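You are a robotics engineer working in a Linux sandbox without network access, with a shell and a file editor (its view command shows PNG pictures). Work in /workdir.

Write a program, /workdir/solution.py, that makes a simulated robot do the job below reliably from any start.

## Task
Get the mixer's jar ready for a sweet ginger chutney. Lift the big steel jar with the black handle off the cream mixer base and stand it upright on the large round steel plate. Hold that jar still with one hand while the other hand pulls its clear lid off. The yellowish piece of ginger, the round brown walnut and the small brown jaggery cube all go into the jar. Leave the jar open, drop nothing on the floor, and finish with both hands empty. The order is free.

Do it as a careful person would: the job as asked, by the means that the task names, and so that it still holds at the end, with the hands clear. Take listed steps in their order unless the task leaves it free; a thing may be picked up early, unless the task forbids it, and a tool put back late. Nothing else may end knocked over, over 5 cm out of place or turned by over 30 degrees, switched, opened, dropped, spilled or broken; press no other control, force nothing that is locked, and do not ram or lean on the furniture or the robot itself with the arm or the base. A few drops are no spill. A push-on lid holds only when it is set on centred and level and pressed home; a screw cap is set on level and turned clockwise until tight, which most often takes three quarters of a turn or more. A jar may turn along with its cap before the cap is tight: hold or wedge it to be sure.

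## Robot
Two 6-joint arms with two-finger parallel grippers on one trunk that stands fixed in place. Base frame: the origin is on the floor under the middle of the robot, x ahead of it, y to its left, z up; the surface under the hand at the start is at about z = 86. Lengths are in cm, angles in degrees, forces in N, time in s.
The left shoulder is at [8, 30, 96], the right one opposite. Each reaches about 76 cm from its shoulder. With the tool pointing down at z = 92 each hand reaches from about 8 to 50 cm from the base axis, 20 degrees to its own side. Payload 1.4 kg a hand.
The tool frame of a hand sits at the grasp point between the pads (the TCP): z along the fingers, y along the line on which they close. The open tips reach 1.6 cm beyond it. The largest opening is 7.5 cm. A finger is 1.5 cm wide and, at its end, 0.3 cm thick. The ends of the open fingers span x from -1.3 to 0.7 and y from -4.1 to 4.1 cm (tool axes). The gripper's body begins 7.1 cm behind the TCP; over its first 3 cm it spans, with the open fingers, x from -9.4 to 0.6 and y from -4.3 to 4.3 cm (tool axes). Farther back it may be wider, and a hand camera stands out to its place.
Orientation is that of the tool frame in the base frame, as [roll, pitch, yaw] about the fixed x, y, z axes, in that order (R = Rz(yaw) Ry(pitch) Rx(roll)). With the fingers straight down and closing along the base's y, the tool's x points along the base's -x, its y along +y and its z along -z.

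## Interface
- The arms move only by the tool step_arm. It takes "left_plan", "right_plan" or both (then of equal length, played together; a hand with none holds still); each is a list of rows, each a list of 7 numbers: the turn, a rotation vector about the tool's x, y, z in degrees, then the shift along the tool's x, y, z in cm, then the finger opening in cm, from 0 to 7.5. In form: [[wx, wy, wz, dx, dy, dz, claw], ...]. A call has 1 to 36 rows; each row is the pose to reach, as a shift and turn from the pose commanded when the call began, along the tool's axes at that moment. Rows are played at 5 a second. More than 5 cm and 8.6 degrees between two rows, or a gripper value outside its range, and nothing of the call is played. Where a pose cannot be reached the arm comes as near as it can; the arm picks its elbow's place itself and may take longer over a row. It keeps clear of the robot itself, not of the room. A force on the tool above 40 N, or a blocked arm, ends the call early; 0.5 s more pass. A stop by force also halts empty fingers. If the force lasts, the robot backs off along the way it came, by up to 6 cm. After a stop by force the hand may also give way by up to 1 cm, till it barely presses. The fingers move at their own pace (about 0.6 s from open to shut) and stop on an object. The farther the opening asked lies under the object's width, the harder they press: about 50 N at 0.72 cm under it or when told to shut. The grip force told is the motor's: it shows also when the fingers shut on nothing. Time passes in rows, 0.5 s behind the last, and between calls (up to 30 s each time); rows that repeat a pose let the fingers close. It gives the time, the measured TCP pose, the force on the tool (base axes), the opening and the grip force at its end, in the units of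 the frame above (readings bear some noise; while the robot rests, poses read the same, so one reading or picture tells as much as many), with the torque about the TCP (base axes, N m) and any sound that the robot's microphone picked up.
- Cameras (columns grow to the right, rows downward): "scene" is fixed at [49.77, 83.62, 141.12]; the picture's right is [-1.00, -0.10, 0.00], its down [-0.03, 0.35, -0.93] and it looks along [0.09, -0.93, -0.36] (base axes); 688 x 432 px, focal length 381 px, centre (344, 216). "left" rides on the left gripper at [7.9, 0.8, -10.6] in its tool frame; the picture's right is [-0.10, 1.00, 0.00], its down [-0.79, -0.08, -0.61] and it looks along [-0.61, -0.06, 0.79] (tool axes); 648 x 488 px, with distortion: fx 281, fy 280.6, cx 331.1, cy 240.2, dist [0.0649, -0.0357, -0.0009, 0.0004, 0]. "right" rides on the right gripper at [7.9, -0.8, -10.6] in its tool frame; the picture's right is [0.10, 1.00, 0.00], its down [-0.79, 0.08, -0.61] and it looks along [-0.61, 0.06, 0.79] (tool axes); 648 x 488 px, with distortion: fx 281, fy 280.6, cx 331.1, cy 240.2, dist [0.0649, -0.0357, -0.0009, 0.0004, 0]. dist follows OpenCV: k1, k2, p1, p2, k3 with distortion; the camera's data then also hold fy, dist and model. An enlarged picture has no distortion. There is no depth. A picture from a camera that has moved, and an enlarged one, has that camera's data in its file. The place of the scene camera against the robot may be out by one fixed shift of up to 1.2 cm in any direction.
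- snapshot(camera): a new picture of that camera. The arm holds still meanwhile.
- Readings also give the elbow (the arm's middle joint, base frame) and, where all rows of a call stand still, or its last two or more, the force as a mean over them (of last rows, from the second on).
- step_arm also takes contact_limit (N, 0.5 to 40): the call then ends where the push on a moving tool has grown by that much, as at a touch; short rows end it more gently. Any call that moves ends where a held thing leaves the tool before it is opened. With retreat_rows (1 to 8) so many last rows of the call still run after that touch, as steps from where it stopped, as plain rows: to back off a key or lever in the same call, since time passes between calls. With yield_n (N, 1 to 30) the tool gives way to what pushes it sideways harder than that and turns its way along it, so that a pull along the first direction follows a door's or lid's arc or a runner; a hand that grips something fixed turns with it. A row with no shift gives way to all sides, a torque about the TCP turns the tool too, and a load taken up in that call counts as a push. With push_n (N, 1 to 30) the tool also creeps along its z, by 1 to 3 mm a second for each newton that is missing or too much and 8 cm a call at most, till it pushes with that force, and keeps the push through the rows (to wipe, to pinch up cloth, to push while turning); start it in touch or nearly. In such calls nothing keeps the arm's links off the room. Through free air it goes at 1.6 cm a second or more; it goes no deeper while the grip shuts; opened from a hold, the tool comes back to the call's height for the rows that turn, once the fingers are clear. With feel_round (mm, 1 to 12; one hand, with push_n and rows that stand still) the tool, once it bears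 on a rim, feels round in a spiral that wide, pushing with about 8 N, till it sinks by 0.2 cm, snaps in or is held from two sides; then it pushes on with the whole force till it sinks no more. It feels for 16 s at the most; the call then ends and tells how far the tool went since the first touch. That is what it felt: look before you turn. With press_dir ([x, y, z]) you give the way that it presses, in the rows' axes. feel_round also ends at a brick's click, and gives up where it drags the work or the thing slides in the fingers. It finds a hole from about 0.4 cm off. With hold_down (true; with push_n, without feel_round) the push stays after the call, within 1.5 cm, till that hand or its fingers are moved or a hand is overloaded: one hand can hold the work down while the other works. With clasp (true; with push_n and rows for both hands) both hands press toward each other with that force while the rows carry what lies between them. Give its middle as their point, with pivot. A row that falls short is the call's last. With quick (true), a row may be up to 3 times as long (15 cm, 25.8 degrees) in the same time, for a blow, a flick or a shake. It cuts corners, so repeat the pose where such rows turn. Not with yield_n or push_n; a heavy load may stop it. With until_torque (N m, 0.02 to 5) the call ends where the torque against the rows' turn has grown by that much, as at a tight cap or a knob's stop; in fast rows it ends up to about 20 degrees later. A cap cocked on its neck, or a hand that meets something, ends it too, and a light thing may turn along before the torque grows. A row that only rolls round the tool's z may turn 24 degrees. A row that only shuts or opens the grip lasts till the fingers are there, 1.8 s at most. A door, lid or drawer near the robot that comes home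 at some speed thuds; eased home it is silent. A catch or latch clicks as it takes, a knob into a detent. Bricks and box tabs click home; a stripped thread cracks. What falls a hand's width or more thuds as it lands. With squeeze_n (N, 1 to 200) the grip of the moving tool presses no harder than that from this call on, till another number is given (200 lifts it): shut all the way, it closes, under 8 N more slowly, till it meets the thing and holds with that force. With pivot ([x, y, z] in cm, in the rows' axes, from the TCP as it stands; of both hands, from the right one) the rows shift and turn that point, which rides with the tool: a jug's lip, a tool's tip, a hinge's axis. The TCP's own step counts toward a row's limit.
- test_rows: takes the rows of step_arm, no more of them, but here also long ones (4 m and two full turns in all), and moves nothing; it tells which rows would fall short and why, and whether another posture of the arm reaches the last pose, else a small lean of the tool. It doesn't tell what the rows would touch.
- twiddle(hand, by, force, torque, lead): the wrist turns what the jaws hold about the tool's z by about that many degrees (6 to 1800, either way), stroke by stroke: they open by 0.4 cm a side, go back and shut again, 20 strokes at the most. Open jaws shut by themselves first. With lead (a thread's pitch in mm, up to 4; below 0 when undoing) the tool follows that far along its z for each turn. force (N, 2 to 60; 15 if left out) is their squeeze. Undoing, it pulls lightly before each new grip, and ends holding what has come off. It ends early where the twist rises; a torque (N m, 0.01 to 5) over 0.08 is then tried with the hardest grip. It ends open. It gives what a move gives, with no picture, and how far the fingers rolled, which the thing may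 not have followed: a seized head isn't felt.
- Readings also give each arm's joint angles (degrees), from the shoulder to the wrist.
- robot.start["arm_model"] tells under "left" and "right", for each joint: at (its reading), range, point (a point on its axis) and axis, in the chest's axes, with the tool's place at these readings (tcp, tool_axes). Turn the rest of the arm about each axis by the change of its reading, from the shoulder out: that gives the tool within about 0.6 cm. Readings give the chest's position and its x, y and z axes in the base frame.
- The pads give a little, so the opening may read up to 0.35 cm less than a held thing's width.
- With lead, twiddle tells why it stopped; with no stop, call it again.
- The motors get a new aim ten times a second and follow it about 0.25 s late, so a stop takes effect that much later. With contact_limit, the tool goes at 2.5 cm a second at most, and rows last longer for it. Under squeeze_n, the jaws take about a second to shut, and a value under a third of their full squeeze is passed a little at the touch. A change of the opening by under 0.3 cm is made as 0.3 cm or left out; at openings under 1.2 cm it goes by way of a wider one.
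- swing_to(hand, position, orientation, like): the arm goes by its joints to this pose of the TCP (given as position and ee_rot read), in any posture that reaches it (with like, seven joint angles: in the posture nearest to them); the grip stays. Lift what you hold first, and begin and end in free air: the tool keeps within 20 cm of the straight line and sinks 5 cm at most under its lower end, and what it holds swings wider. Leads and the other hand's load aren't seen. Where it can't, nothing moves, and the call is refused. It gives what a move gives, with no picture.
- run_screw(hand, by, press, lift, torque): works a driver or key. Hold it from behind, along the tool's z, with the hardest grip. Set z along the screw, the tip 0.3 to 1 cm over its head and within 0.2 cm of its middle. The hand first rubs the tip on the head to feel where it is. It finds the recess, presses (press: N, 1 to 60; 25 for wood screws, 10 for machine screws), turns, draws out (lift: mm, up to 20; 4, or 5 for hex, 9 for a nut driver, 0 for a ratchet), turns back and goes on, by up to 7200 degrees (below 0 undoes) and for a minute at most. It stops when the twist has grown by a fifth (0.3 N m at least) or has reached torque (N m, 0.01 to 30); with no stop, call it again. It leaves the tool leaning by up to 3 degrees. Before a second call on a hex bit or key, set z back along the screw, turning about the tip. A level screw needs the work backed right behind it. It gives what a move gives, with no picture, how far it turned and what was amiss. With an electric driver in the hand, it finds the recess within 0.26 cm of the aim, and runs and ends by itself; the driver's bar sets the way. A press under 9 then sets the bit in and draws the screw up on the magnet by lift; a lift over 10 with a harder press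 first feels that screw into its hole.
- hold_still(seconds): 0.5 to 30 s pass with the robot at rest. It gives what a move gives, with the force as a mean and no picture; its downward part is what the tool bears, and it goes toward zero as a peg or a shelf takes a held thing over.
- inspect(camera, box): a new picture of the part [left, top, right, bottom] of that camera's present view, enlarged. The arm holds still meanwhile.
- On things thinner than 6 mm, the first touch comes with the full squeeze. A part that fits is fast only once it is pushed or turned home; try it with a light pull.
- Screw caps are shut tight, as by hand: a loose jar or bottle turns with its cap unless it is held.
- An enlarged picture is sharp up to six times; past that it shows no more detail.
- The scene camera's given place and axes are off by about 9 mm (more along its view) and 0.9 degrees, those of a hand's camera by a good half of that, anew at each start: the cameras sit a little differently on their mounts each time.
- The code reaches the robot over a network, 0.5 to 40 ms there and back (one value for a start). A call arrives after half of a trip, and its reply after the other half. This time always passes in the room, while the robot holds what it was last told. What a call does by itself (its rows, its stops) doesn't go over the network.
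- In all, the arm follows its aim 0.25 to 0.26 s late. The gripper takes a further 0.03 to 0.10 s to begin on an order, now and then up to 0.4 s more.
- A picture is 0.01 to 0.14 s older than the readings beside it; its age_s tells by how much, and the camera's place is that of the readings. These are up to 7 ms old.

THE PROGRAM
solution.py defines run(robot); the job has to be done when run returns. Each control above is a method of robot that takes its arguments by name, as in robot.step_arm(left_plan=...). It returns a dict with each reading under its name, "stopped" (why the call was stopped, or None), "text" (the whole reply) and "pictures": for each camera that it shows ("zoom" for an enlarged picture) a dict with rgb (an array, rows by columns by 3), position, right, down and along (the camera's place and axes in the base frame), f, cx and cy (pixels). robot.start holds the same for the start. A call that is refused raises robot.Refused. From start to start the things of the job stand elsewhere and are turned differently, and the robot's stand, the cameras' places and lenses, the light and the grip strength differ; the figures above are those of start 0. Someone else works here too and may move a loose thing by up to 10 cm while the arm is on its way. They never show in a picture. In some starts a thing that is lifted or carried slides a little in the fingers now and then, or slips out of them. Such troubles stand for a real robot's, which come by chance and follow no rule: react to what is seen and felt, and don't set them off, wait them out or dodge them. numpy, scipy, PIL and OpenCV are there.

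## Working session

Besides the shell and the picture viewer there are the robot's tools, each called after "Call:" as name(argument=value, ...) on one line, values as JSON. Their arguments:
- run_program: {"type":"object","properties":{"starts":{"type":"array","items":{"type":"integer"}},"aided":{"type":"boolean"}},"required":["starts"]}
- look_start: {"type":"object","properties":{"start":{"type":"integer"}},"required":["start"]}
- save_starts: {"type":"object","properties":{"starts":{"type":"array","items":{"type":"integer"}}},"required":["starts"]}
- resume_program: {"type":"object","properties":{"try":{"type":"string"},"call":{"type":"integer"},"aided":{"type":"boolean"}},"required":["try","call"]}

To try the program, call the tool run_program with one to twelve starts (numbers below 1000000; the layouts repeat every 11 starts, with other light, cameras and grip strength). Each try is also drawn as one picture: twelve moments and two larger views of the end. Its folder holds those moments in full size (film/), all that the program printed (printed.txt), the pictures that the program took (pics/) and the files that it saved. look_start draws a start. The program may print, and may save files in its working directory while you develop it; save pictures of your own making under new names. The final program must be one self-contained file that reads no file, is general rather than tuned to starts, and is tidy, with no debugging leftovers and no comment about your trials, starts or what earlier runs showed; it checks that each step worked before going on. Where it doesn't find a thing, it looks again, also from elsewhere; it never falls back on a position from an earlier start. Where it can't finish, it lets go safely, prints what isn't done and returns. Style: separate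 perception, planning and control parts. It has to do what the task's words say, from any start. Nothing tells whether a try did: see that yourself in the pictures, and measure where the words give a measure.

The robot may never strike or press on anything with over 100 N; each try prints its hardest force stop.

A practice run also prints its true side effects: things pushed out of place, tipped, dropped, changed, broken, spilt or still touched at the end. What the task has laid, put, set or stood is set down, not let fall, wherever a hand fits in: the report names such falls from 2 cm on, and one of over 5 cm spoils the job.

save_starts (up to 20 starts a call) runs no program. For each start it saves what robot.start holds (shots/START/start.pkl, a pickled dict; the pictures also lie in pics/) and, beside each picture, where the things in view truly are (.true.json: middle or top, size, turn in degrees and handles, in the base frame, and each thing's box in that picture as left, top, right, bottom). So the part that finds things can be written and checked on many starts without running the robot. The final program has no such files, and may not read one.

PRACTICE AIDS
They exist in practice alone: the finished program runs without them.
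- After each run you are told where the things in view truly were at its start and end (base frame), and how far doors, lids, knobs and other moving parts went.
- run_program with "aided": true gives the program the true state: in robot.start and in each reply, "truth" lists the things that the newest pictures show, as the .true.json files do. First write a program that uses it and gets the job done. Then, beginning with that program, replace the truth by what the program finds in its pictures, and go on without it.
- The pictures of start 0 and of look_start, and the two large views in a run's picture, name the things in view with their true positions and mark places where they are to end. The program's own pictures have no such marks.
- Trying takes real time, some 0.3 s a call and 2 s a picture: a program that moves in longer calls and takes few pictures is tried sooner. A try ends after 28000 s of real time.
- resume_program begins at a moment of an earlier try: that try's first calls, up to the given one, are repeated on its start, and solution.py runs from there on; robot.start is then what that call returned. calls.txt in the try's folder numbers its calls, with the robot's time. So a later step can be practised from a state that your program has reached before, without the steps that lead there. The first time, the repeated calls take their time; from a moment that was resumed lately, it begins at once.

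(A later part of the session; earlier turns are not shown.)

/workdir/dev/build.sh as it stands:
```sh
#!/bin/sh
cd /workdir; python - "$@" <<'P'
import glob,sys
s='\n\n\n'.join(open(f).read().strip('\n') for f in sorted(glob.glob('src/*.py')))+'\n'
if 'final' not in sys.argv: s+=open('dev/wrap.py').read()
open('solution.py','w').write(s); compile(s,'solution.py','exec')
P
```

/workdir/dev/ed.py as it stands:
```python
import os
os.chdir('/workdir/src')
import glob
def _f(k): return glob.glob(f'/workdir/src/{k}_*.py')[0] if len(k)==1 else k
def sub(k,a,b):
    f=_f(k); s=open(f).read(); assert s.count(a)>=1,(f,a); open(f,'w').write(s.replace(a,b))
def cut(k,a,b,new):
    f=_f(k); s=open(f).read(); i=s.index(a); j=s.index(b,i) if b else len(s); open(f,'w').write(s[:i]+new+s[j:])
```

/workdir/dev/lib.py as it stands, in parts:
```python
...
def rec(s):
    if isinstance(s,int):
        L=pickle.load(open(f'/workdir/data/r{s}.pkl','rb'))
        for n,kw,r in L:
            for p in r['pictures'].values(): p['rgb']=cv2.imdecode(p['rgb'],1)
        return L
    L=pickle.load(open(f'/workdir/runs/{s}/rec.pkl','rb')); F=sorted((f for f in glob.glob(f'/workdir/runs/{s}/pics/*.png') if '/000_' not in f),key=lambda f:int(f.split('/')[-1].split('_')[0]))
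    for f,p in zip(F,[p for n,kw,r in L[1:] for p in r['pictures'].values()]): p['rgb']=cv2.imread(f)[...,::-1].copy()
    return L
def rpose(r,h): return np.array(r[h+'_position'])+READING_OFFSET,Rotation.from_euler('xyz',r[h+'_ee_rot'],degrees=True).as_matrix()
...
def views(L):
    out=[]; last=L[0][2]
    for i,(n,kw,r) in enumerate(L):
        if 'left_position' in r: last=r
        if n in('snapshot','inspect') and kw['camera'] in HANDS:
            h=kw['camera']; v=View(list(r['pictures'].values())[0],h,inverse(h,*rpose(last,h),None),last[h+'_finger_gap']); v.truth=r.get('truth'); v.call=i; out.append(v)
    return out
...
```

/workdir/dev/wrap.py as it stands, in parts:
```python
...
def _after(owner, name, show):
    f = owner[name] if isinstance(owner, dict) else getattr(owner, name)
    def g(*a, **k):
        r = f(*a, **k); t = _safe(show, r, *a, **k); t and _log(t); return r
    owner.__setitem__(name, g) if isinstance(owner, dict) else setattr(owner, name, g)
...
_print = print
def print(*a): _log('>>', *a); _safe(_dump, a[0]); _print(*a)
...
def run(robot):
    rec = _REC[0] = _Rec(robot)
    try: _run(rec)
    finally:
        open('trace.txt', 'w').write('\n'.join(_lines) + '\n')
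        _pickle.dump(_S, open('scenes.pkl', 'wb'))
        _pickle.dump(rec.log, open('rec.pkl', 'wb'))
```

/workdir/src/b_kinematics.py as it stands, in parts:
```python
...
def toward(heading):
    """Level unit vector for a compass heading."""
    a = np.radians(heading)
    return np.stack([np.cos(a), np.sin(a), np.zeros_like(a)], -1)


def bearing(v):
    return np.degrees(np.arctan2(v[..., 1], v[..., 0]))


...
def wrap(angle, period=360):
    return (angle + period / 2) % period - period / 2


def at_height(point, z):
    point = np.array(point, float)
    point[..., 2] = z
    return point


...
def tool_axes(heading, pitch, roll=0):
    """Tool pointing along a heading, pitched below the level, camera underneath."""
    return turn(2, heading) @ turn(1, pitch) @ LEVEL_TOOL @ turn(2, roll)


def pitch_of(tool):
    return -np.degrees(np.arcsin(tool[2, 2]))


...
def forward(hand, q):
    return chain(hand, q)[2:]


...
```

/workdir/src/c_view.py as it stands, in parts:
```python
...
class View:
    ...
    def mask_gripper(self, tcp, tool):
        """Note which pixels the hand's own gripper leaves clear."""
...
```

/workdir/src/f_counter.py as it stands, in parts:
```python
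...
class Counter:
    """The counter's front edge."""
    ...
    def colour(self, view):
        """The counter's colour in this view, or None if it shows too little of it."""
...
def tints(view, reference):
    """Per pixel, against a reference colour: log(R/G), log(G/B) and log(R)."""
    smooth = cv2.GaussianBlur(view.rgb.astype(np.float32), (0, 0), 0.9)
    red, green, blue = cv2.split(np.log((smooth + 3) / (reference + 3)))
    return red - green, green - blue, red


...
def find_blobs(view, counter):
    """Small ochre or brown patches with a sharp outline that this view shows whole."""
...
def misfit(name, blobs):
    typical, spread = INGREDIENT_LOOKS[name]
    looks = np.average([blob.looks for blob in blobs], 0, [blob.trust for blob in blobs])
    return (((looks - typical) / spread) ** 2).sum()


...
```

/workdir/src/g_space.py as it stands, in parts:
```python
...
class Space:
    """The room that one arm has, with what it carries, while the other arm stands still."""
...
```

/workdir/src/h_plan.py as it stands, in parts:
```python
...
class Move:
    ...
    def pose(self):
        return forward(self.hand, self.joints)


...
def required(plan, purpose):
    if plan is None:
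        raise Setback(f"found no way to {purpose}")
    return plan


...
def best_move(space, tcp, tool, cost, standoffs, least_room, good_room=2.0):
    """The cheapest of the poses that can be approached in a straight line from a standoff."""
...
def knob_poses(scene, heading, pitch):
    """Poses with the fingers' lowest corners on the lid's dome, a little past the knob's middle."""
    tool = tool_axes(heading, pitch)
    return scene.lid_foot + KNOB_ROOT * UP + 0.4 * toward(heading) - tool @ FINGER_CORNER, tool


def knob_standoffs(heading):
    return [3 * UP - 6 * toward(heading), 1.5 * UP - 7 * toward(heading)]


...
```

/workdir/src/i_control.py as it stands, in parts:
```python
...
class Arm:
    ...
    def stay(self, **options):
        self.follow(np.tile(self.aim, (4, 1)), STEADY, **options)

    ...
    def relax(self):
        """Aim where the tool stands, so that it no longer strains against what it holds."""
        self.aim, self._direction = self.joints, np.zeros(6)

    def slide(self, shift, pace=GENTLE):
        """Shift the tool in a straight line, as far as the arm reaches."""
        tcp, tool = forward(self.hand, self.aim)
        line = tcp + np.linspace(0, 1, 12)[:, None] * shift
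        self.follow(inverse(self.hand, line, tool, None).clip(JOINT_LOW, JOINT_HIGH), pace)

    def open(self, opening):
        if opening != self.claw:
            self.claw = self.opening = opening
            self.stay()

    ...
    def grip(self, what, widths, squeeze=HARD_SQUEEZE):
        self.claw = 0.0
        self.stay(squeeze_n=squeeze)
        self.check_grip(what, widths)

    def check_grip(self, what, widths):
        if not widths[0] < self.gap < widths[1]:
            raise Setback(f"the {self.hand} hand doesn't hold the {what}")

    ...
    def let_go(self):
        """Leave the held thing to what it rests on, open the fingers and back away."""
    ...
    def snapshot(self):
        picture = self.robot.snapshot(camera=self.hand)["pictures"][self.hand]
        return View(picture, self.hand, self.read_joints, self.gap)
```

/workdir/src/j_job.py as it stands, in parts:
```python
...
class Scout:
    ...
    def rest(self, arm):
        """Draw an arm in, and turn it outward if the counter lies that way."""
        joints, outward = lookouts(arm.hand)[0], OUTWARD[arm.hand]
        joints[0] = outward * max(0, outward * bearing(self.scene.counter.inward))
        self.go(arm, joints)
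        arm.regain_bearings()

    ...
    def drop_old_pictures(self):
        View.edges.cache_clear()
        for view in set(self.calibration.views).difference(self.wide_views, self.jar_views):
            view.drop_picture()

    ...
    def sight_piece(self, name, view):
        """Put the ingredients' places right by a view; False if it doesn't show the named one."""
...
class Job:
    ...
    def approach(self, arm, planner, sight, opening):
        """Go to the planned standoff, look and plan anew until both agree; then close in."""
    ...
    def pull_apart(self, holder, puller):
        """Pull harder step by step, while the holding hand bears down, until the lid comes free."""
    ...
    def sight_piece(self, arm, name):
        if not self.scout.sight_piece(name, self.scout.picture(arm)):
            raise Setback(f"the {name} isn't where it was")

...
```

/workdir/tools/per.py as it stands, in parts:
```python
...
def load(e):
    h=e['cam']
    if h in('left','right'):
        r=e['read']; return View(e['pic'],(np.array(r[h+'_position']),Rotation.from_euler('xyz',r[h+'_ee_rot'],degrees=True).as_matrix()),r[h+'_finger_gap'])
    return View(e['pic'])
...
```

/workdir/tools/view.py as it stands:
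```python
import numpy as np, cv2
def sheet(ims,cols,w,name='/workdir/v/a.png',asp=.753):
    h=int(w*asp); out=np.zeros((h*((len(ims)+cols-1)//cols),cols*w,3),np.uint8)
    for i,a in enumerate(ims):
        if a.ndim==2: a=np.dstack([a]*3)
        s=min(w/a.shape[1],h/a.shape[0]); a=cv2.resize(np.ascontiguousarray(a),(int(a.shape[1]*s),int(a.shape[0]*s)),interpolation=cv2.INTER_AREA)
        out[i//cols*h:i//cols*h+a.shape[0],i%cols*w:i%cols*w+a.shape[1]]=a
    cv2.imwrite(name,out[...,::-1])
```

View /workdir/v/a.png

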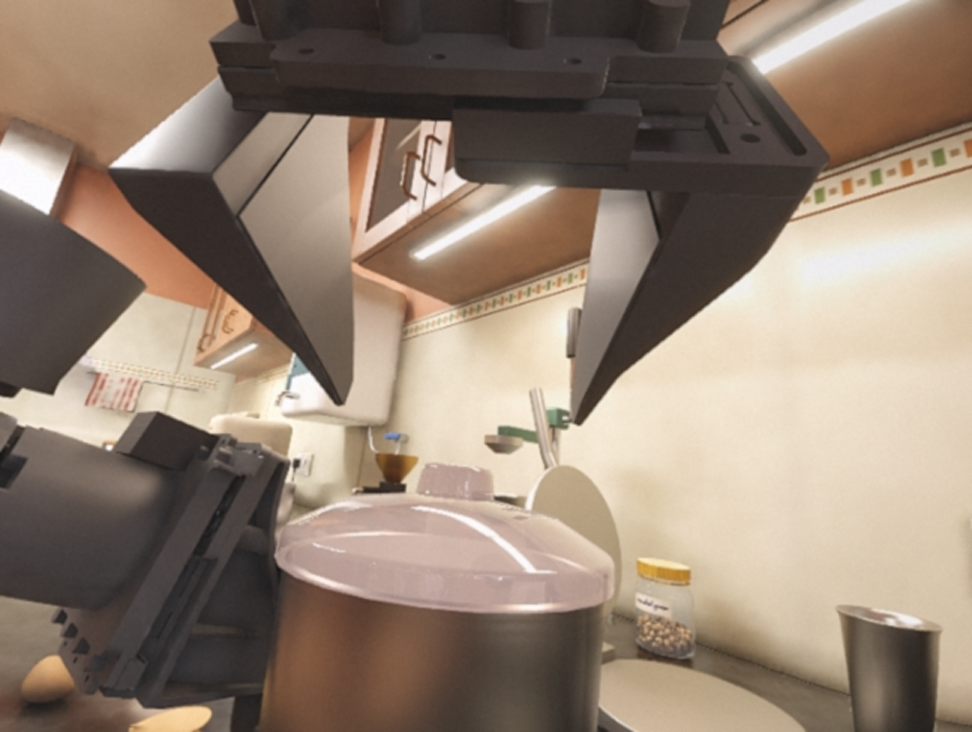

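```bash
cd /workdir/dev; python - <<'P'
exec(open('lib.py').read())
L=pickle.load(open('/workdir/runs/032_start19/rec.pkl','rb'))
for i in list(range(155,179,2))+list(range(212,233,2)):
    r=L[i][2]; p,R=rpose(r,'right'); h=toward(bearing(R[:,2])); s=np.cross(UP,h); F=np.array(r['right_ft_force'])
    print(i,np.round([p@h,p@s,p[2]],2).tolist(),f'p {pitch_of(R):.1f} roll {np.degrees(R[2,1]):.1f} F',np.array([F@h,F@s,F[2]]),'M',r['right_moment'],r['right_finger_gap'],r['right_grasp_force'],'L',r['left_ft_force'],r['left_position'][2])
P
```

```text
155 [50.53, -42.14, 107.31] p 21.0 roll -2.2 F [-4.3  0.8 -0.4] M [-0.03, -0.01, 0.02] 3.33 53.8 L [-4.3, 1.4, -0.3] 94.92
157 [50.66, -42.13, 107.55] p 20.8 roll -2.4 F [-3.7  1.6 -3.8] M [-0.02, 0.02, -0.05] 3.33 54.1 L [-1.5, 1.0, -0.8] 94.96
159 [50.68, -42.03, 107.65] p 20.6 roll -2.4 F [ 1.2 -0.7 -3.8] M [-0.11, 0.15, -0.01] 3.33 54.2 L [-0.2, 0.1, 0.2] 94.94
161 [50.67, -42.1, 107.73] p 20.6 roll -2.5 F [-2.6  1.6 -7.3] M [-0.1, 0.1, -0.12] 3.33 54.1 L [-0.3, 0.3, 2.0] 94.87
163 [50.66, -42.15, 107.79] p 20.3 roll -2.5 F [-3.9  1.7 -8.3] M [-0.12, 0.01, -0.1] 3.33 54.0 L [0.3, -0.2, 2.9] 94.78
165 [50.53, -42.2, 107.91] p 20.2 roll -2.5 F [-5.   0.9 -9.2] M [-0.16, 0.11, -0.06] 3.33 54.0 L [-2.5, 1.3, 4.1] 94.66
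167 [50.56, -42.19, 108.0] p 20.1 roll -2.5 F [ 1.6 -0.9 -8.5] M [-0.13, 0.11, -0.02] 3.3 53.8 L [1.1, -0.7, 6.2] 94.58
169 [50.64, -42.1, 108.13] p 19.9 roll -2.6 F [ 7.6 -1.1 -6.8] M [-0.17, 0.2, -0.06] 3.3 54.2 L [-0.8, 0.0, 7.8] 94.43
171 [50.59, -42.19, 108.23] p 19.8 roll -2.6 F [  4.8  -2.1 -10.3] M [-0.2, 0.19, -0.12] 3.3 54.2 L [-0.4, 0.4, 9.4] 94.28
173 [50.56, -42.23, 108.31] p 19.6 roll -2.6 F [  4.7  -1.4 -10.8] M [-0.19, 0.21, -0.13] 3.3 54.2 L [-0.7, 1.2, 11.2] 94.18
175 [50.61, -42.31, 108.56] p 19.0 roll -2.7 F [  3.5  -0.8 -13.5] M [-0.19, 0.23, -0.02] 3.23 54.4 L [-1.5, 1.1, 12.1] 94.07
177 [47.55, -42.04, 132.57] p -16.0 roll -12.5 F [ 1.1 -0.9  1.9] M [0.0, -0.02, -0.04] 0.0 41.6 L [-7.1, 3.9, -0.2] 94.88
212 [50.76, -42.08, 107.35] p 21.1 roll -2.4 F [-2.5  0.5  0.7] M [-0.07, -0.02, 0.04] 3.33 52.6 L [-5.3, 1.8, 0.4] 94.79
214 [50.68, -42.24, 107.58] p 20.8 roll -2.5 F [-0.3  0.9 -3.2] M [-0.1, 0.14, -0.03] 3.33 52.5 L [1.2, -0.8, -0.3] 94.85
216 [50.71, -42.21, 107.65] p 20.7 roll -2.6 F [-1.3  0.8 -4.5] M [-0.11, 0.16, -0.05] 3.33 52.1 L [-0.3, -0.1, -0.1] 94.83
218 [50.74, -42.18, 107.77] p 20.6 roll -2.7 F [ 3.  -1.4 -3.6] M [-0.1, 0.17, -0.01] 3.33 52.2 L [0.8, -0.8, 2.0] 94.73
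220 [50.76, -42.15, 107.82] p 20.6 roll -2.7 F [-2.8  0.3 -6.9] M [-0.11, 0.05, -0.03] 3.33 52.2 L [-0.1, -0.4, 2.3] 94.63
222 [50.67, -42.28, 107.94] p 20.2 roll -2.7 F [ 3.2 -1.6 -7. ] M [-0.16, 0.16, 0.06] 3.33 52.2 L [-1.1, 0.7, 4.7] 94.55
224 [50.68, -42.34, 108.01] p 20.1 roll -2.7 F [ 1.3  0.  -8.6] M [-0.15, 0.2, -0.02] 3.33 52.5 L [-1.5, 0.3, 6.6] 94.43
226 [50.66, -42.32, 108.11] p 20.0 roll -2.7 F [ -6.7   2.  -13.9] M [-0.06, -0.04, -0.06] 3.33 51.7 L [1.2, -1.1, 7.3] 94.27
228 [50.7, -42.25, 108.24] p 19.8 roll -2.7 F [ 6.5 -2.  -8.4] M [-0.18, 0.21, -0.02] 3.3 51.8 L [-0.5, 0.6, 8.6] 94.1
230 [50.66, -42.35, 108.38] p 19.5 roll -2.8 F [ -2.3   1.4 -15.2] M [-0.14, 0.14, -0.04] 3.26 50.3 L [0.2, 0.5, 10.0] 94.04
232 [49.46, -41.73, 129.18] p -11.2 roll -11.5 F [-0.6 -0.5 -0.2] M [0.01, -0.01, 0.03] 0.0 41.5 L [-4.7, 2.3, -0.4] 94.74
```

```bash
cd /workdir/dev; cp ../solution.py ../runs/032_start19/sol.py; cat > state.py <<'P'
"""state.py RUN call: play a recorded try back offline (its sol.py, else solution.py) and save the job's state after that call."""
import sys,os
exec(open('/workdir/dev/lib.py').read())
RUN,N=sys.argv[1],int(sys.argv[2]); L=rec(RUN); f=f'/workdir/runs/{RUN}/sol.py'
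exec(open(f if os.path.exists(f) else '/workdir/solution.py').read())
class Stop(BaseException): pass
class Play:
    Refused=KeyError; start=L[0][2]; i=0
    def __getattr__(s,name):
        def call(**kw):
            Play.i+=1; n,k,r=L[Play.i]; assert n==name,(Play.i,n,name)
            for key in k:
                if key.endswith('plan') and (np.shape(k[key])!=np.shape(kw[key]) or abs(np.array(k[key])-kw[key]).max()>.05): _print('differs',Play.i)
            return r
        return call
J=[]; _after(Job,'__init__',lambda r,j,*a:J.append(j))
for nm in ('follow','snapshot','regain_bearings'):
    def g(*a,_f=getattr(Arm,nm),**k):
        if Play.i>=N: raise Stop
        return _f(*a,**k)
    setattr(Arm,nm,g)
os.chdir('/tmp')
try: run(Play())
except Stop: pass
job=J[0]; job.scout.drop_old_pictures()
for a in job.arms.values(): a.robot=None
pickle.dump(job,open(f'/workdir/runs/{RUN}/job{N}.pkl','wb')); _print('saved',Play.i)
P
cat > exp.sh <<'P'
#!/bin/sh
# exp.sh RUN call file: solution.py = program + recorder + experiment(job) from that saved state
cd /workdir/dev; ./build.sh; cat >> ../solution.py <<Q

class _U(_pickle.Unpickler):
    def find_class(s, m, n): return globals()[n] if m == '__main__' else super().find_class(m, n)
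def _run(robot):
    job = _U(open('/workdir/runs/$1/job$2.pkl', 'rb')).load(); _SC[0] = job.scout
    for a in job.arms.values(): a.robot = robot
    experiment(job)
Q
cat $3 >> ../solution.py
P
chmod +x exp.sh; time python state.py 032_start19 149 2>&1 | tail -8; ls -la ../runs/032_start19/*.pkl
```

```text
Setback in trying to stand the jar on the plate: injected: the held thing left the tool.
Trouble in clearing the right hand: something is in the way of the right hand.
Trouble in clearing the right hand: something is in the way of the right hand.
saved 149
-rw-r--r-- 1 agent agent 42569169 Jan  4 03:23 ../runs/032_start19/job149.pkl
-rw-r--r-- 1 agent agent  1757898 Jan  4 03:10 ../runs/032_start19/rec.pkl
-rw-r--r-- 1 agent agent   656684 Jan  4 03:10 ../runs/032_start19/scenes.pkl
real	1m0.848s
user	1m13.467s
sys	0m0.944s
```

```bash
cd /workdir/dev; cat > x1.py <<'P'
def experiment(job):
    scene, puller, holder = job.scene, job.arms['right'], job.arms['left']
    for pitch, past, press in VARIANTS:
        def planner():
            swing = np.arange(-60, 61, 15.); heading = bearing(scene.jar.foot - ARM_BASE['right']) + swing
            tcp, tool = knob_poses(scene, heading, pitch + 0 * swing); tcp = tcp + (past - 0.4) * toward(heading)
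            return required(best_move(Space(scene, 'right', KNOB_OPENING, holder.balls, ['knob']), tcp, tool, (swing / 50) ** 2, knob_standoffs(heading), 0.3, 1.0), 'x')
        try:
            job.approach(puller, planner, lambda a: None, KNOB_OPENING)
            puller.stay(lift=-press); puller.grip('knob', KNOB_WIDTHS); puller.relax()
            out = [f'{puller.gap}@{puller.pose[0][2]:.1f}']; check = puller.check_grip
            puller.check_grip = lambda *a: (out.append(f'{puller.lift}:{puller.gap}'), Arm.check_grip(puller, *a))
            try: job.pull_apart(holder, puller); print('POP'); return
            finally: print(pitch, past, press, *out[:1], *out[5:]); del puller.check_grip
        except Setback as e:
            print(str(e)[:60]); puller.let_go(); job.scout.rest(puller)
P
(cat x1.py; echo "VARIANTS=[(25,1.2,.6),(50,.4,.6),(25,.4,3),(8,.8,1),(3,2.5,1)]") > /tmp/x.py; ./exp.sh 032_start19 149 /tmp/x.py
```

```text
(no output)
```

Call:
resume_program(try="032_start19", call=149, aided=true)

```text
start 19: the program ran to its end; ended at 372 s after 23 calls; force stops 0; side effects: mixer plug tipped; mixer was pushed out of place; mixer cord was pushed out of place; mixer jar/cap is still touched; mixer jar is still touched; picture: runs/033_start19/film.png
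truly, at the start (base frame, cm): big mixer jar middle [66.2, -30.1, 108.5], turned 113.0 degrees; steel plate middle [67.3, -3.5, 86.8], turned -97.0 degrees; ginger middle [64.4, 18.3, 87.1], turned -21.0 degrees; walnut middle [60.1, 28.8, 87.5], turned -75.0 degrees; jaggery cube middle [54.5, 14.7, 87.1], turned 130.0 degrees; mixer grinder middle [67.4, -32.3, 94.2], turned 113.0 degrees; spice top drawer middle [61.3, -45.3, 66.4], slid to 0.0 (shut 0.0, open 40.0); mixer grinder cord middle [75.9, -33.6, 86.9]; mixer speed knob middle [77.9, -27.8, 91.9], turned to -60.0 degrees (shut -60.0, open 60.0); big mixer jar lid middle [67.2, -32.4, 118.0], turned 113.0 degrees; plate top drawer middle [67.2, 10.4, 63.1], slid to 0.0 (shut 0.0, open 40.0); lime middle [82.8, 34.7, 87.8], turned -64.0 degrees
truly, at the end (base frame, cm): big mixer jar middle [66.4, -0.4, 93.9], turned 103.0 degrees; steel plate middle [67.3, -3.5, 86.8], turned -97.0 degrees; ginger middle [64.4, 18.3, 87.1], turned -21.0 degrees; walnut middle [60.1, 28.8, 87.5], turned -75.0 degrees; jaggery cube middle [54.5, 14.7, 87.1], turned 130.0 degrees; big mixer jar lid middle [67.7, -2.0, 120.4], turned 105.0 degrees; steel tumbler middle [84.8, 21.9, 90.3], turned 173.0 degrees; plate top drawer middle [67.2, 10.4, 63.1], slid to 0.0 (shut 0.0, open 40.0); lime middle [82.8, 34.7, 87.8], turned -64.0 degrees; puri press lid middle [98.8, 8.7, 100.7], turned to 105.0 degrees (shut 0.0, open 105.0); puri press middle [97.3, -3.9, 87.8], turned -97.0 degrees
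truly, parts that move: spice top drawer slides from 0 (shut) to 400 (open) mm: 0 at the start, 0 to 0 on the way, 0 at the end; mixer speed knob turns from -60 (shut) to 60 (open) degrees: -60 at the start, -60 to -60 on the way, -60 at the end; plate top drawer slides from 0 (shut) to 400 (open) mm: 0 at the start, 0 to 0 on the way, 0 at the end; puri press lid turns from 0 (shut) to 105 (open) degrees: 105 at the start, 105 to 105 on the way, 105 at the end
POP
25 1.2 0.6 3.33@105.1 9.0:3.3 10.5:3.3 12.0:3.3 13.5:3.3
```

```bash
cd /workdir/dev; cat > x1.py <<'P'
def experiment(job):
    scene, puller, holder = job.scene, job.arms['right'], job.arms['left']
    for pitch, past, press, squeeze in VARIANTS:
        def planner():
            swing = np.arange(-60, 61, 15.); heading = bearing(scene.jar.foot - ARM_BASE['right']) + swing
            tcp, tool = knob_poses(scene, heading, pitch + 0 * swing); tcp = tcp + (past - 0.4) * toward(heading)
            return required(best_move(Space(scene, 'right', KNOB_OPENING, holder.balls, ['knob']), tcp, tool, (swing / 50) ** 2, knob_standoffs(heading), 0.3, 1.0), 'x')
        out = []
        try:
            job.approach(puller, planner, lambda a: None, KNOB_OPENING)
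            puller.stay(lift=-press); puller.grip('knob', KNOB_WIDTHS, squeeze); puller.relax()
            out = [f"{puller.gap}@{puller.pose[0][2]:.1f} sq {puller.readings['right_grasp_force']}"]; z = puller.pose[0][2]; gaps = []
            holder.lift_point = (puller.pose[0] - holder.pose[0]) @ holder.pose[1]
            for force in np.arange(2, 25, 1.):
                holder.stay(lift=min(0, JAR_WEIGHT - force)); puller.stay(lift=force); gaps.append(puller.gap); puller.check_grip('knob', KNOB_WIDTHS)
                if puller.pose[0][2] > z + 6: print(pitch, past, press, *out, 'POP', force, gaps[-3:]); return
        except Setback as e:
            print(pitch, past, press, *out, *(('slip', force, gaps[-3:]) if out else (e,))); puller.lift = 0.; puller.relax(); puller.let_go(); holder.stay(lift=0.); job.scout.rest(puller)
P
(cat x1.py; echo "VARIANTS=[(p,d,.6,16) for p,d in [(25,0),(25,.4),(25,.8),(25,1.2),(25,1.8),(45,.4),(45,1.0),(10,.4),(10,1.2),(10,2.2),(0,1.5)]]") > /tmp/x.py; ./exp.sh 032_start19 149 /tmp/x.py
```

```text
(no output)
```

Call:
resume_program(try="032_start19", call=149, aided=true)

```text
start 19: the program ran to its end; ended at 737 s after 204 calls; force stops 0; side effects: mixer plug tipped; mixer was pushed out of place; mixer cord was pushed out of place; mixer jar is still touched; picture: runs/034_start19/film.png
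truly, at the start (base frame, cm): big mixer jar middle [66.2, -30.1, 108.5], turned 113.0 degrees; steel plate middle [67.3, -3.5, 86.8], turned -97.0 degrees; ginger middle [64.4, 18.3, 87.1], turned -21.0 degrees; walnut middle [60.1, 28.8, 87.5], turned -75.0 degrees; jaggery cube middle [54.5, 14.7, 87.1], turned 130.0 degrees; mixer grinder middle [67.4, -32.3, 94.2], turned 113.0 degrees; spice top drawer middle [61.3, -45.3, 66.4], slid to 0.0 (shut 0.0, open 40.0); mixer grinder cord middle [75.9, -33.6, 86.9]; mixer speed knob middle [77.9, -27.8, 91.9], turned to -60.0 degrees (shut -60.0, open 60.0); big mixer jar lid middle [67.2, -32.4, 118.0], turned 113.0 degrees; plate top drawer middle [67.2, 10.4, 63.1], slid to 0.0 (shut 0.0, open 40.0); lime middle [82.8, 34.7, 87.8], turned -64.0 degrees
truly, at the end (base frame, cm): big mixer jar middle [67.4, 0.1, 93.9], turned 110.0 degrees; steel plate middle [67.3, -3.5, 86.8], turned -97.0 degrees; ginger middle [64.4, 18.3, 87.1], turned -21.0 degrees; walnut middle [60.1, 28.8, 87.5], turned -75.0 degrees; jaggery cube middle [54.5, 14.7, 87.1], turned 130.0 degrees; big mixer jar lid middle [68.3, -2.2, 103.4], turned 110.0 degrees; steel tumbler middle [84.8, 21.9, 90.3], turned 173.0 degrees; plate top drawer middle [67.2, 10.4, 63.1], slid to 0.0 (shut 0.0, open 40.0); lime middle [82.8, 34.7, 87.8], turned -64.0 degrees; puri press lid middle [98.8, 8.7, 100.7], turned to 105.0 degrees (shut 0.0, open 105.0); puri press middle [97.3, -3.9, 87.8], turned -97.0 degrees; lime middle [83.0, 40.2, 88.0], turned -52.0 degrees; lime half middle [90.6, 36.8, 87.2], turned -97.0 degrees; lime half middle [96.6, 36.1, 87.2], turned -97.0 degrees
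truly, parts that move: spice top drawer slides from 0 (shut) to 400 (open) mm: 0 at the start, 0 to 0 on the way, 0 at the end; mixer speed knob turns from -60 (shut) to 60 (open) degrees: -60 at the start, -60 to -60 on the way, -60 at the end; plate top drawer slides from 0 (shut) to 400 (open) mm: 0 at the start, 0 to 0 on the way, 0 at the end; puri press lid turns from 0 (shut) to 105 (open) degrees: 105 at the start, 105 to 105 on the way, 105 at the end
25 0 0.6 3.3@105.1 sq 12.8 slip 3.0 [3.23]
25 0.4 0.6 3.43@105.1 sq 14.0 slip 8.0 [3.4, 3.37, 3.06]
25 0.8 0.6 3.43@105.1 sq 13.4 slip 10.0 [3.3, 3.3, 3.3]
25 1.2 0.6 3.4@105.1 sq 13.0 slip 8.0 [3.37, 3.37, 3.33]
25 1.8 0.6 3.26@105.1 sq 11.2 slip 10.0 [3.2, 3.2, 3.2]
45 0.4 0.6 found no way to x
45 1.0 0.6 found no way to x
10 0.4 0.6 the right arm was stopped: stopped in row 5 (right hand): the held thing left the tool; the commanded pose is now the measured one
10 1.2 0.6 3.3@104.8 sq 14.5 slip 4.0 [3.26, 3.23]
10 2.2 0.6 3.43@104.7 sq 12.2 slip 8.0 [3.43, 3.4, 3.4]
0 1.5 0.6 3.37@104.5 sq 12.4 slip 7.0 [3.33, 3.33, 3.26]
```

```bash
cd /workdir/dev; awk '/ADD \[.walnut/{f=1} f' ../runs/032_start11/trace.txt | grep -v let_go | head -62 | cut -c1-150; cat t51.py
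```

```text
152 ADD ['walnut'] cpu 53 mem [367, 289]
154   piece True [52.9 32.4 87.5] 0 f1 true [54.1, 31.6, 87.5] 63.0
156   piece True [53.  32.4 87.5] 0 f0 true [54.1, 31.6, 87.5] 63.0
158   in l [52.7 32.4 87.7] hd 3 p 52 err [-0.   0.1  0.1] trim 0.0 c 0.0
160     gap walnut 3.04 z 87.8 lift -0.6
164 INJECTED walnut [51.6 32.4 91. ] 0.0
166 >> Setback in trying to put the walnut into the jar: injected: the held thing left the tool.
166 CLEAR_HANDS [] cpu 55 mem [367, 289]
173 ADD ['jaggery cube'] cpu 55 mem [367, 290]
175   piece True [66.8 15.4 87.1] 0 f2 true [67.8, 14.4, 87.1] -87.0
177   piece True [66.8 15.5 87.1] 6 f8 true [67.8, 14.4, 87.1] -87.0
179   in l [66.3 16.  87.7] hd -53 p 46 err [ 0.1 -0.1  0.5] trim 0.0 c 4.3
181     gap jaggery cube 0.0 z 87.9 lift -0.6
181 >> Setback in trying to put the jaggery cube into the jar: the left hand doesn't hold the jaggery cube.
181 CLEAR_HANDS [] cpu 57 mem [367, 290]
186 ADD ['jaggery cube'] cpu 57 mem [367, 290]
188   piece True [67.5 14.  87.1] 0 f1 true [68.5, 13.2, 87.1] -87.0
190   piece True [67.6 14.2 87.1] 12 f2 true [68.5, 13.2, 87.1] -87.0
192   in l [67.2 14.8 87.6] hd -54 p 42 err [ 0.2 -0.   0.7] trim 0.0 c 4.8
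194     gap jaggery cube 2.37 z 87.8 lift -0.6
196     gap jaggery cube 2.37 z 93.8 lift 0.0
198   !! ['heard: thud']
199 INJECTED jaggery cube [ 59.9  10.9 111.4] 0.0
202 >> Setback in trying to put the jaggery cube into the jar: injected: the held thing left the tool.
202 CLEAR_HANDS [] cpu 59 mem [367, 290]
209 ADD ['ginger'] cpu 59 mem [367, 291]
212   piece True [76.1 15.9 87.2] -108 f1 true [77.3, 14.8, 87.1] -114.0
212 RAKE ['ginger'] cpu 60 mem [367, 291]
215   in l [77.3 16.  88.2] hd 4 p 34 err [-0.  -0.2  0.5] trim 0.0 c 1.1
220   piece True [72.9 18.1 87.2] -108 f0 true [73.6, 17.4, 87.1] -111.0
220 RAKE ['ginger'] cpu 61 mem [367, 291]
225   in l [74.1 18.  88.2] hd -6 p 34 err [-0.  -0.1 -0.2] trim 0.6 c 0.2
230   piece True [67.9 26.1 87.2] -84 f0 true [69.4, 25.2, 87.1] -108.0
230 RAKE ['ginger'] cpu 63 mem [367, 291]
233   in l [69.1 26.  88.2] hd -8 p 34 err [-0.   0.1  0.3] trim 0.0 c 0.1
238   piece True [59.1 26.9 87.2] -102 f2 true [60.1, 26.0, 87.1] -108.0
240   piece True [59.1 26.6 87.2] -102 f1 true [60.1, 26.0, 87.1] -108.0
242   in l [58.8 26.1 87.7] hd 56 p 52 err [0.  0.2 0.1] trim 0.0 c 3.2
244     gap ginger 3.04 z 87.7 lift -0.6
246     gap ginger 3.04 z 95.7 lift 0.0
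250     loc open n1 [57.5  1.3 86.3] m 0.54
251   in l [57.3  1.1 99.4] hd -29 p 50 err [-0.2 -0.   0.2] trim 0.0 c 13.8
251     gap ginger 3.04 z 99.6 lift 0.0
253 ADD ['walnut'] cpu 68 mem [367, 292]
279   map n11 w[51.8 32.4] f0 t0.4 clutter 2460 266
281   piece True [51.7 32.4 87.5] 0 f2 true [52.9, 31.5, 87.5] 64.0
283   piece True [51.8 32.4 87.5] 0 f0 true [52.9, 31.5, 87.5] 64.0
286   in l [51.5 32.4 87.7] hd 3 p 52 err [ 0.3 -0.1  0.4] trim 0.4 c 0.0
288     gap walnut 3.01 z 87.9 lift -0.6
290     gap walnut 3.01 z 95.5 lift 0.0
294     loc open n1 [57.1  1.2 86.5] m 0.56
297   in l [59.   0.1 98.4] hd -29 p 45 err [ 0.   0.1 -0.1] trim 0.7 c 13.3
297     gap walnut 2.98 z 98.3 lift 0.0
299 ADD ['jaggery cube'] cpu 79 mem [367, 293]
325   map n11  clutter 2656 308
350   map n11  clutter 2302 290
382   map n16 j[60.8 -7.7] f3 t0.1 clutter 2893 525
384   piece False [60.8 -7.7 87.1] 12 f8 true [61.5, -8.8, 87.4] 113.0
385 >> Setback in trying to put the jaggery cube into the jar: the jaggery cube isn't to be seen.
385 CLEAR_HANDS [] cpu 105 mem [425, 362]
387 ADD ['jaggery cube'] cpu 105 mem [425, 318]
389   piece False [60.8 -7.7 87.1] 12 f8 true [61.5, -8.8, 87.4] 113.0
exec(open('/workdir/dev/lib.py').read())
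ims=[]
for v in cviews(sys.argv[1],range(int(sys.argv[2]),int(sys.argv[3])+1)):
    im=v.rgb.copy(); im[~v.clear]//=2
    for b in find_blobs(v,v.scene.counter):
        cv2.circle(im,tuple(v.project(b.centre).astype(int).tolist()),28,(0,255,0),1); print(v.call,b.centre,np.round(b.looks,2).tolist(),[round(misfit(n,[b])) for n in INGREDIENT_LOOKS])
    ims.append(im[::-1,::-1])
sheet(ims,min(4,len(ims)),320)
```

```bash
cd /workdir/dev; cp ../runs/032_start19/sol.py ../runs/032_start11/; python state.py 032_start11 175 2>&1 | tail -1; cat > x2.py <<'P'
def experiment(job):
    scene, arm, name = job.scene, job.arms['left'], NAME
    for askew, pitch, past in VARIANTS:
        def planner():
            piece = scene.pieces[name]; heading = piece.yaw + np.r_[askew + np.arange(0, 360, 90.), -askew + np.arange(0, 360, 90.)]
            tool = tool_axes(heading, pitch + 0 * heading); tcp = at_height(piece.centre, COUNTER_Z + 0.1) + past * toward(heading) - tool @ FINGER_CORNER
            return required(best_move(Space(scene, 'left', WIDE_OPEN, None, [name]), tcp, tool, (wrap(heading - bearing(piece.centre - ARM_BASE['left'])) / 70) ** 2,
                     [6 * UP - 2 * toward(heading), 6 * UP - 6 * toward(heading)], 0.1, 1.5), 'x')
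        try:
            job.approach(arm, planner, lambda a: job.sight_piece(a, name), WIDE_OPEN); t0 = _T[name]
            arm.stay(lift=-LIGHT_TOUCH); hd = bearing(arm.pose[1][:, 2]); out = [f"true askew {wrap(hd - t0['yaw'], 90):.0f}"]; arm.claw = 0.; arm.stay(squeeze_n=15); out += [arm.gap]
            arm.stay(lift=0.0); arm.slide(2 * UP); arm.snapshot(); t = _T[name]; out += [arm.gap, f"fwd {(np.array(t['centre']) - t0['centre']) @ toward(hd):.1f} askew {wrap(hd - t['yaw'], 90):.0f} tilt {t['tilt']}"]
            arm.slide(-1.5 * UP); arm.stay(squeeze_n=200); arm.stay(); arm.stay(); out += [arm.gap]; arm.slide(-.5 * UP)
            print(askew, pitch, past, *out)
        except Setback as e: print(askew, pitch, past, str(e)[:70])
        arm.let_go()
P
(cat x2.py; echo "NAME='jaggery cube'; VARIANTS=[(a,46,d) for a in (0,) for d in (0,.6,1.2,1.8)]+[(a,46,d) for d in (1.6,1.1,.6,.1) for a in (20,35,45)]") > /tmp/x.py; ./exp.sh 032_start11 175 /tmp/x.py
```

```text
saved 175
```

Call:
resume_program(try="032_start11", call=175, aided=true)

```text
start 11: the program ran to its end; ended at 547 s after 97 calls; force stops 0; side effects: none; picture: runs/035_start11/film.png
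truly, at the start (base frame, cm): big mixer jar middle [63.9, -25.5, 108.5], turned 116.0 degrees; steel plate middle [57.9, -0.2, 86.8], turned 176.0 degrees; ginger middle [77.3, 14.8, 87.1], turned -114.0 degrees; walnut middle [54.1, 31.6, 87.5], turned 63.0 degrees; jaggery cube middle [67.8, 14.4, 87.1], turned -87.0 degrees; mixer grinder middle [65.2, -27.7, 94.2], turned 116.0 degrees; spice top drawer middle [59.7, -40.9, 66.4], slid to 0.0 (shut 0.0, open 40.0); mixer grinder cord middle [73.7, -28.5, 86.9]; mixer speed knob middle [75.4, -22.7, 91.9], turned to -60.0 degrees (shut -60.0, open 60.0); plate top drawer middle [62.8, 15.0, 63.1], slid to 0.0 (shut 0.0, open 40.0); big mixer jar lid middle [65.0, -27.8, 118.0], turned 116.0 degrees; lime middle [77.3, 40.1, 87.8], turned -61.0 degrees; steel tumbler middle [79.9, 27.3, 90.3], turned 176.0 degrees; lime middle [77.2, 45.6, 88.0], turned -49.0 degrees; spice third drawer middle [59.7, -40.9, 49.8], slid to 0.0 (shut 0.0, open 40.0)
truly, at the end (base frame, cm): big mixer jar middle [58.0, 2.8, 93.9], turned 87.0 degrees; steel plate middle [57.9, -0.2, 86.8], turned 176.0 degrees; ginger middle [77.3, 14.8, 87.1], turned -114.0 degrees; walnut middle [52.9, 31.5, 87.5], turned 64.0 degrees; jaggery cube middle [67.4, 16.1, 87.1], turned -76.0 degrees; steel tumbler middle [79.9, 27.3, 90.3], turned 176.0 degrees; lime middle [77.3, 40.1, 87.8], turned -61.0 degrees; plate top drawer middle [62.8, 15.0, 63.1], slid to 0.0 (shut 0.0, open 40.0); puri press lid middle [94.6, 14.8, 100.7], turned to 105.0 degrees (shut 0.0, open 105.0); lime middle [77.2, 45.6, 88.0], turned -49.0 degrees; puri press middle [93.7, 2.2, 87.8], turned -94.0 degrees; lime half middle [85.0, 42.5, 87.2], turned -94.0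 degrees; lime half middle [91.0, 42.1, 87.2], turned -94.0 degrees; mixer speed knob middle [75.4, -22.7, 91.9], turned to -60.0 degrees (shut -60.0, open 60.0); big mixer jar lid middle [55.1, -49.9, 88.0], turned 36.0 degrees; mixer grinder middle [65.2, -27.7, 94.2], turned 116.0 degrees
truly, parts that move: spice top drawer slides from 0 (shut) to 400 (open) mm: 0 at the start, 0 to 0 on the way, 0 at the end; mixer speed knob turns from -60 (shut) to 60 (open) degrees: -60 at the start, -60 to -60 on the way, -60 at the end; plate top drawer slides from 0 (shut) to 400 (open) mm: 0 at the start, 0 to 0 on the way, 0 at the end; spice third drawer slides from 0 (shut) to 400 (open) mm: 0 at the start, 0 to 0 on the way, 0 at the end; puri press lid turns from 0 (shut) to 105 (open) degrees: 105 at the start, 105 to 105 on the way, 105 at the end; cutlery top drawer slides from 0 (shut) to 400 (open) mm: 0 at the start, 0 to 0 on the way, 0 at the end; lime press plunger slides from 0 (shut) to 78 (open) mm: -0 at the start, -0 to -0 on the way, -0 at the end
0 46 0 found no way to x
0 46 0.6 found no way to x
0 46 1.2 found no way to x
0 46 1.8 found no way to x
20 46 1.6 found no way to x
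35 46 1.6 the jaggery cube isn't where it was
45 46 1.6 true askew -42 0.0 0.0 fwd -1.9 askew 39 tilt 0 0.0
20 46 1.1 the jaggery cube isn't where it was
35 46 1.1 the jaggery cube isn't where it was
45 46 1.1 true askew -39 2.14 2.14 fwd -0.2 askew -40 tilt 1 2.05
20 46 0.6 true askew 26 2.37 2.37 fwd -0.2 askew 25 tilt 0 2.27
35 46 0.6 the jaggery cube isn't where it was
45 46 0.6 the jaggery cube isn't where it was
20 46 0.1 true askew 24 2.37 2.34 fwd -0.1 askew 24 tilt 0 2.18
35 46 0.1 true askew 40 2.37 2.37 fwd -0.1 askew 40 tilt 1 2.24
45 46 0.1 the jaggery cube isn't where it was
```

```bash
cd /workdir/dev; python t51.py 032_start11 300 325 | head -20; cp ../v/a.png ../v/b.png; python t51.py 032_start11 384 384
```

```text
304 [78.5 47.6 87.3] [-0.1, 0.63, 0.96, 5.03, 1.45] [131, 293, 171]
304 [77.8 41.9 87.3] [-0.09, 0.63, 0.9, 6.05, 1.66] [123, 288, 168]
304 [87.9 44.5 87.3] [-0.09, 0.2, 1.1, 15.81, 2.11] [57, 192, 195]
306 [77.6 41.3 87.3] [-0.07, 0.58, 0.83, 7.07, 1.56] [94, 225, 137]
306 [78.2 47.  87.3] [-0.09, 0.67, 0.93, 5.58, 1.38] [143, 314, 177]
306 [87.7 44.2 87.3] [-0.07, 0.23, 1.0, 20.02, 1.44] [71, 183, 214]
308 [77.2 41.  87.3] [-0.08, 0.66, 0.85, 8.06, 1.38] [134, 294, 168]
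308 [77.8 46.4 87.3] [-0.09, 0.73, 0.92, 5.94, 1.71] [173, 388, 210]
308 [84.3 44.1 87.3] [-0.08, 0.23, 1.14, 8.93, 2.33] [37, 175, 154]
308 [90.7 43.6 87.3] [-0.07, 0.25, 1.02, 9.09, 2.51] [31, 192, 156]
319 [61.9 -7.6 87.3] [0.28, 0.24, 0.67, 3.47, 1.63] [57, 62, 12]
319 [78.1 47.4 87.3] [-0.07, 0.53, 0.79, 15.94, 3.0] [98, 434, 286]
```

View /workdir/v/b.png

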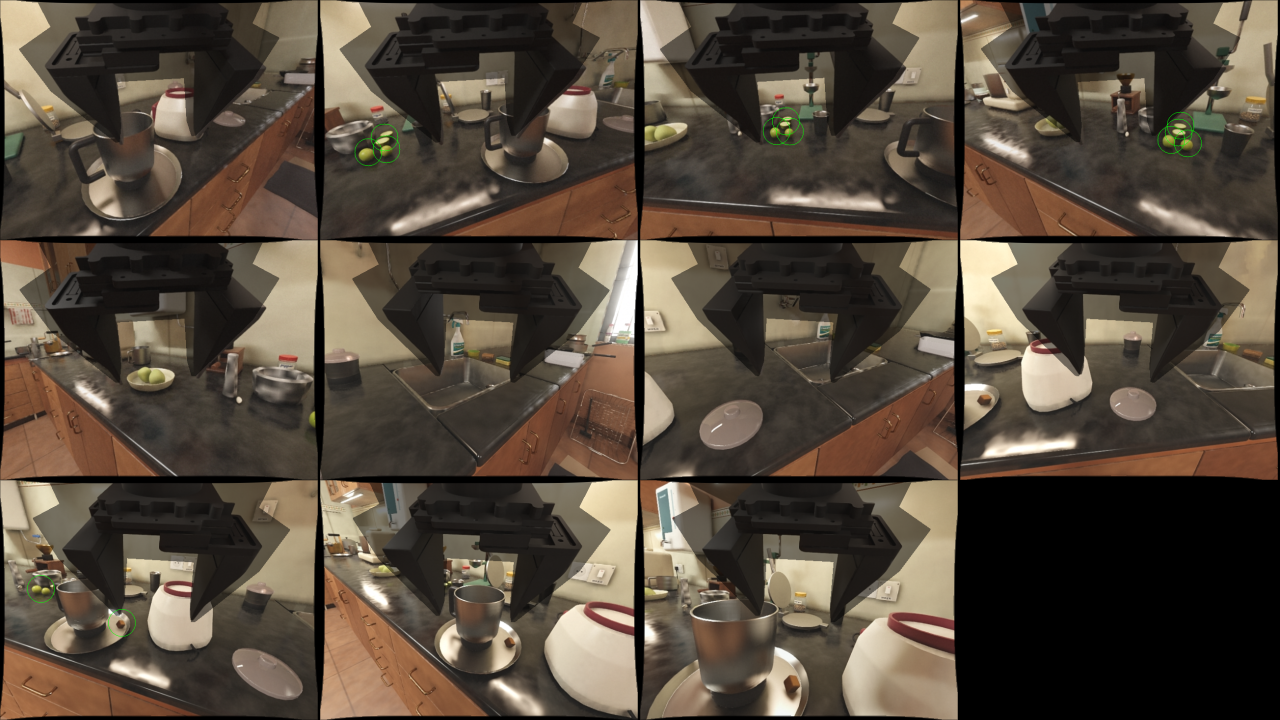

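```bash
cd /workdir/dev; grep "piece " ../runs/035_start11/trace.txt | cut -c1-100; sed -n '/^def cviews/,$p' lib.py; cat > t62.py <<'P'
exec(open('/workdir/dev/lib.py').read())
L=rec('035_start11'); S=pickle.load(open('/workdir/runs/035_start11/scenes.pkl','rb'))[-1][2]; C=Counter(*S['counter'])
bad=[int(l.split()[0]) for l in open('/workdir/runs/035_start11/trace.txt') if 'piece False' in l]; ims=[]
for v in views(L):
    if v.call in bad:
        v.mask_gripper(*forward(v.hand,v.joints)); v.position,v.axes=S['poses'][v.call]
        r,y,l=tints(v,C.colour(v)); m=((r+y+.2*l>.23)&(y>.05)&(r>-.12*l)&(l>.1))
        im=v.rgb.copy(); im[~v.clear]//=2; im[m&~cv2.erode(m.astype('u1'),np.ones((3,3))).astype(bool)]=(0,255,0); ims.append(im[::-1,::-1])
        for b in find_blobs(v,C): print(v.call,b.centre,np.round(b.looks,2).tolist(),[round(misfit(n,[b])) for n in INGREDIENT_LOOKS])
sheet(ims,3,430)
P
python t62.py | grep -v "\[-0" | head -20
```

```text
  2   piece False [66.8 15.4 87.1] 0 f2 true [67.8, 14.4, 87.1] -87.0
  4   piece True [67.3 14.9 87.1] 6 f6 true [67.8, 14.4, 87.1] -87.0
 21   piece False [67.3 14.9 87.1] 6 f6 true [66.7, 16.0, 87.1] -78.0
 23   piece False [67.3 14.9 87.1] 6 f6 true [66.7, 16.0, 87.1] -78.0
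 25   piece True [65.9 16.9 87.1] 18 f11 true [66.7, 16.0, 87.1] -78.0
 42   piece True [66.  16.8 87.1] 18 f2 true [66.7, 16.0, 87.1] -77.0
 60   piece False [66.  16.8 87.1] 18 f2 true [66.9, 16.2, 87.1] -76.0
 62   piece False [66.  16.8 87.1] 18 f2 true [66.9, 16.2, 87.1] -76.0
 64   piece True [66.1 17.1 87.1] 18 f3 true [66.9, 16.2, 87.1] -76.0
 81   piece True [66.4 17.  87.1] 18 f6 true [67.4, 16.2, 87.1] -76.0
 97   piece False [66.4 17.  87.1] 18 f6 true [67.4, 16.1, 87.1] -76.0
def cviews(run,calls=None):
    """Views with the poses and scene of the first dump after them."""
    D=dumps(run); out=[]
    for v in views(rec(run)):
        d=next((d for i,l,d in D if i>=v.call),None)
        if d is None or (calls and v.call not in calls): continue
        v.position,v.axes=d['poses'][v.call]; tool=v.axes@v.mount[1].T; v.mask_gripper(v.position-tool@v.mount[0],tool); v.scene=mkscene(d); out.append(v)
    return out
62 [66.  17.1 87.3] [0.27, 0.34, 0.82, 7.38, 1.09] [53, 49, 7]
62 [76.4 17.1 87.3] [0.1, 0.27, 1.05, 8.67, 2.53] [2, 132, 93]
```

View /workdir/v/a.png

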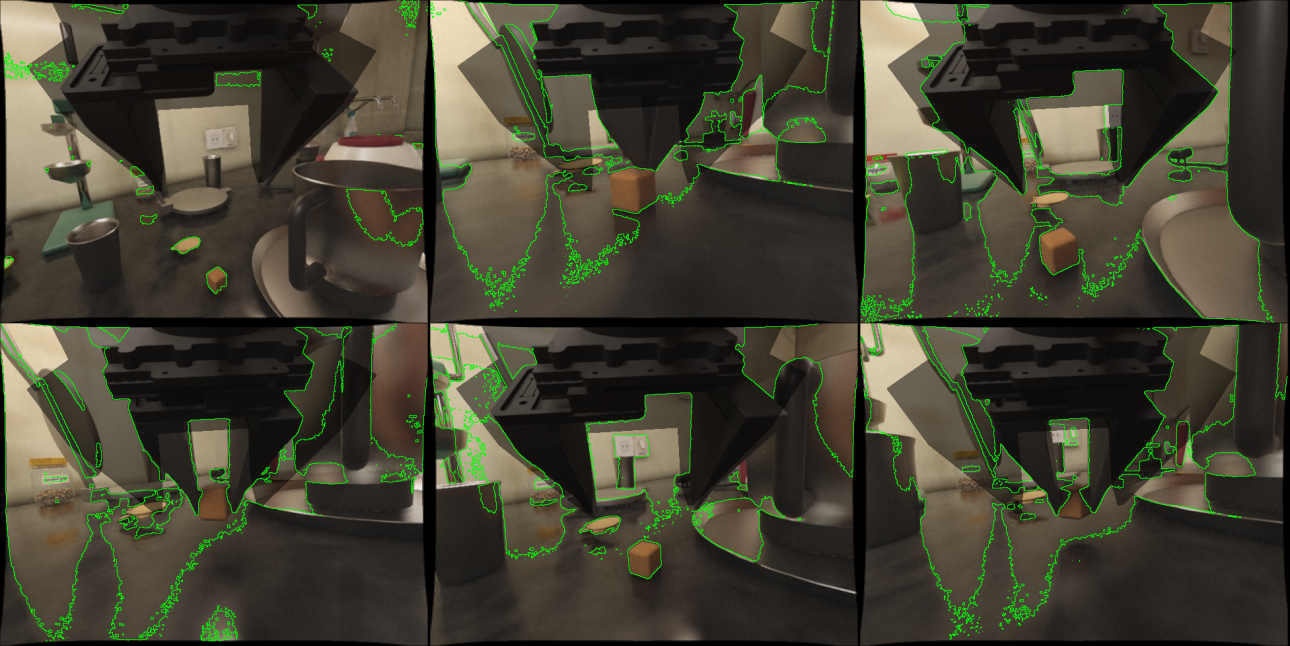

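```bash
cd /workdir/dev; python - <<'P'
from ed import *
sub('/workdir/dev/lib.py',"    for f,p in zip(F,[p for n,kw,r in L[1:] for p in r['pictures'].values()]): p","    for f,p in zip(F[::-1],[p for n,kw,r in L[1:] for p in r['pictures'].values()][::-1]): p")
P
ls -d ../runs/0{2,3}*_start* | while read d; do n=$(ls $d/pics 2>/dev/null | grep -c png); [ -f $d/scenes.pkl ] && echo -n "$(basename $d | sed s/_start/:/)=$n "; done; echo; df -h /workdir | tail -1; sed -n '/^def dumps/,/^def cviews/p' lib.py
```

```text
023:34=72 023:35=61 023:37=54 023:39=103 023:40=72 023:42=72 023:43=68 023:44=74 025:35=70 025:37=74 025:39=159 025:43=79 025:45=72 025:46=70 026:48=58 026:49=73 026:50=80 026:51=70 026:52=72 026:53=129 026:54=81 026:56=72 026:57=70 030:59=30 030:60=30 030:61=30 030:64=30 030:65=30 030:66=30 031:59=76 032:11=231 032:12=88 032:13=71 032:18=86 032:19=80 033:19=0 034:19=0 035:11=17 
/dev/vda        252G  5.3G   76G   7% /
def dumps(run): return pickle.load(open(f'/workdir/runs/{run}/scenes.pkl','rb'))
def mkscene(d):
    def FP(c,y): p=Piece.__new__(Piece); p.centre=np.array(c,float); p.yaw=y; p.blobs=[]; return p
    return Scene(Counter(*d['counter']),d['mixer'],d['plate'],Jar(*d['jar']),d['lid'],{k:FP(*v) for k,v in d['pieces'].items()},d['clutter'].astype(float),d['doubtful'].astype(float))
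def cviews(run,calls=None):
```

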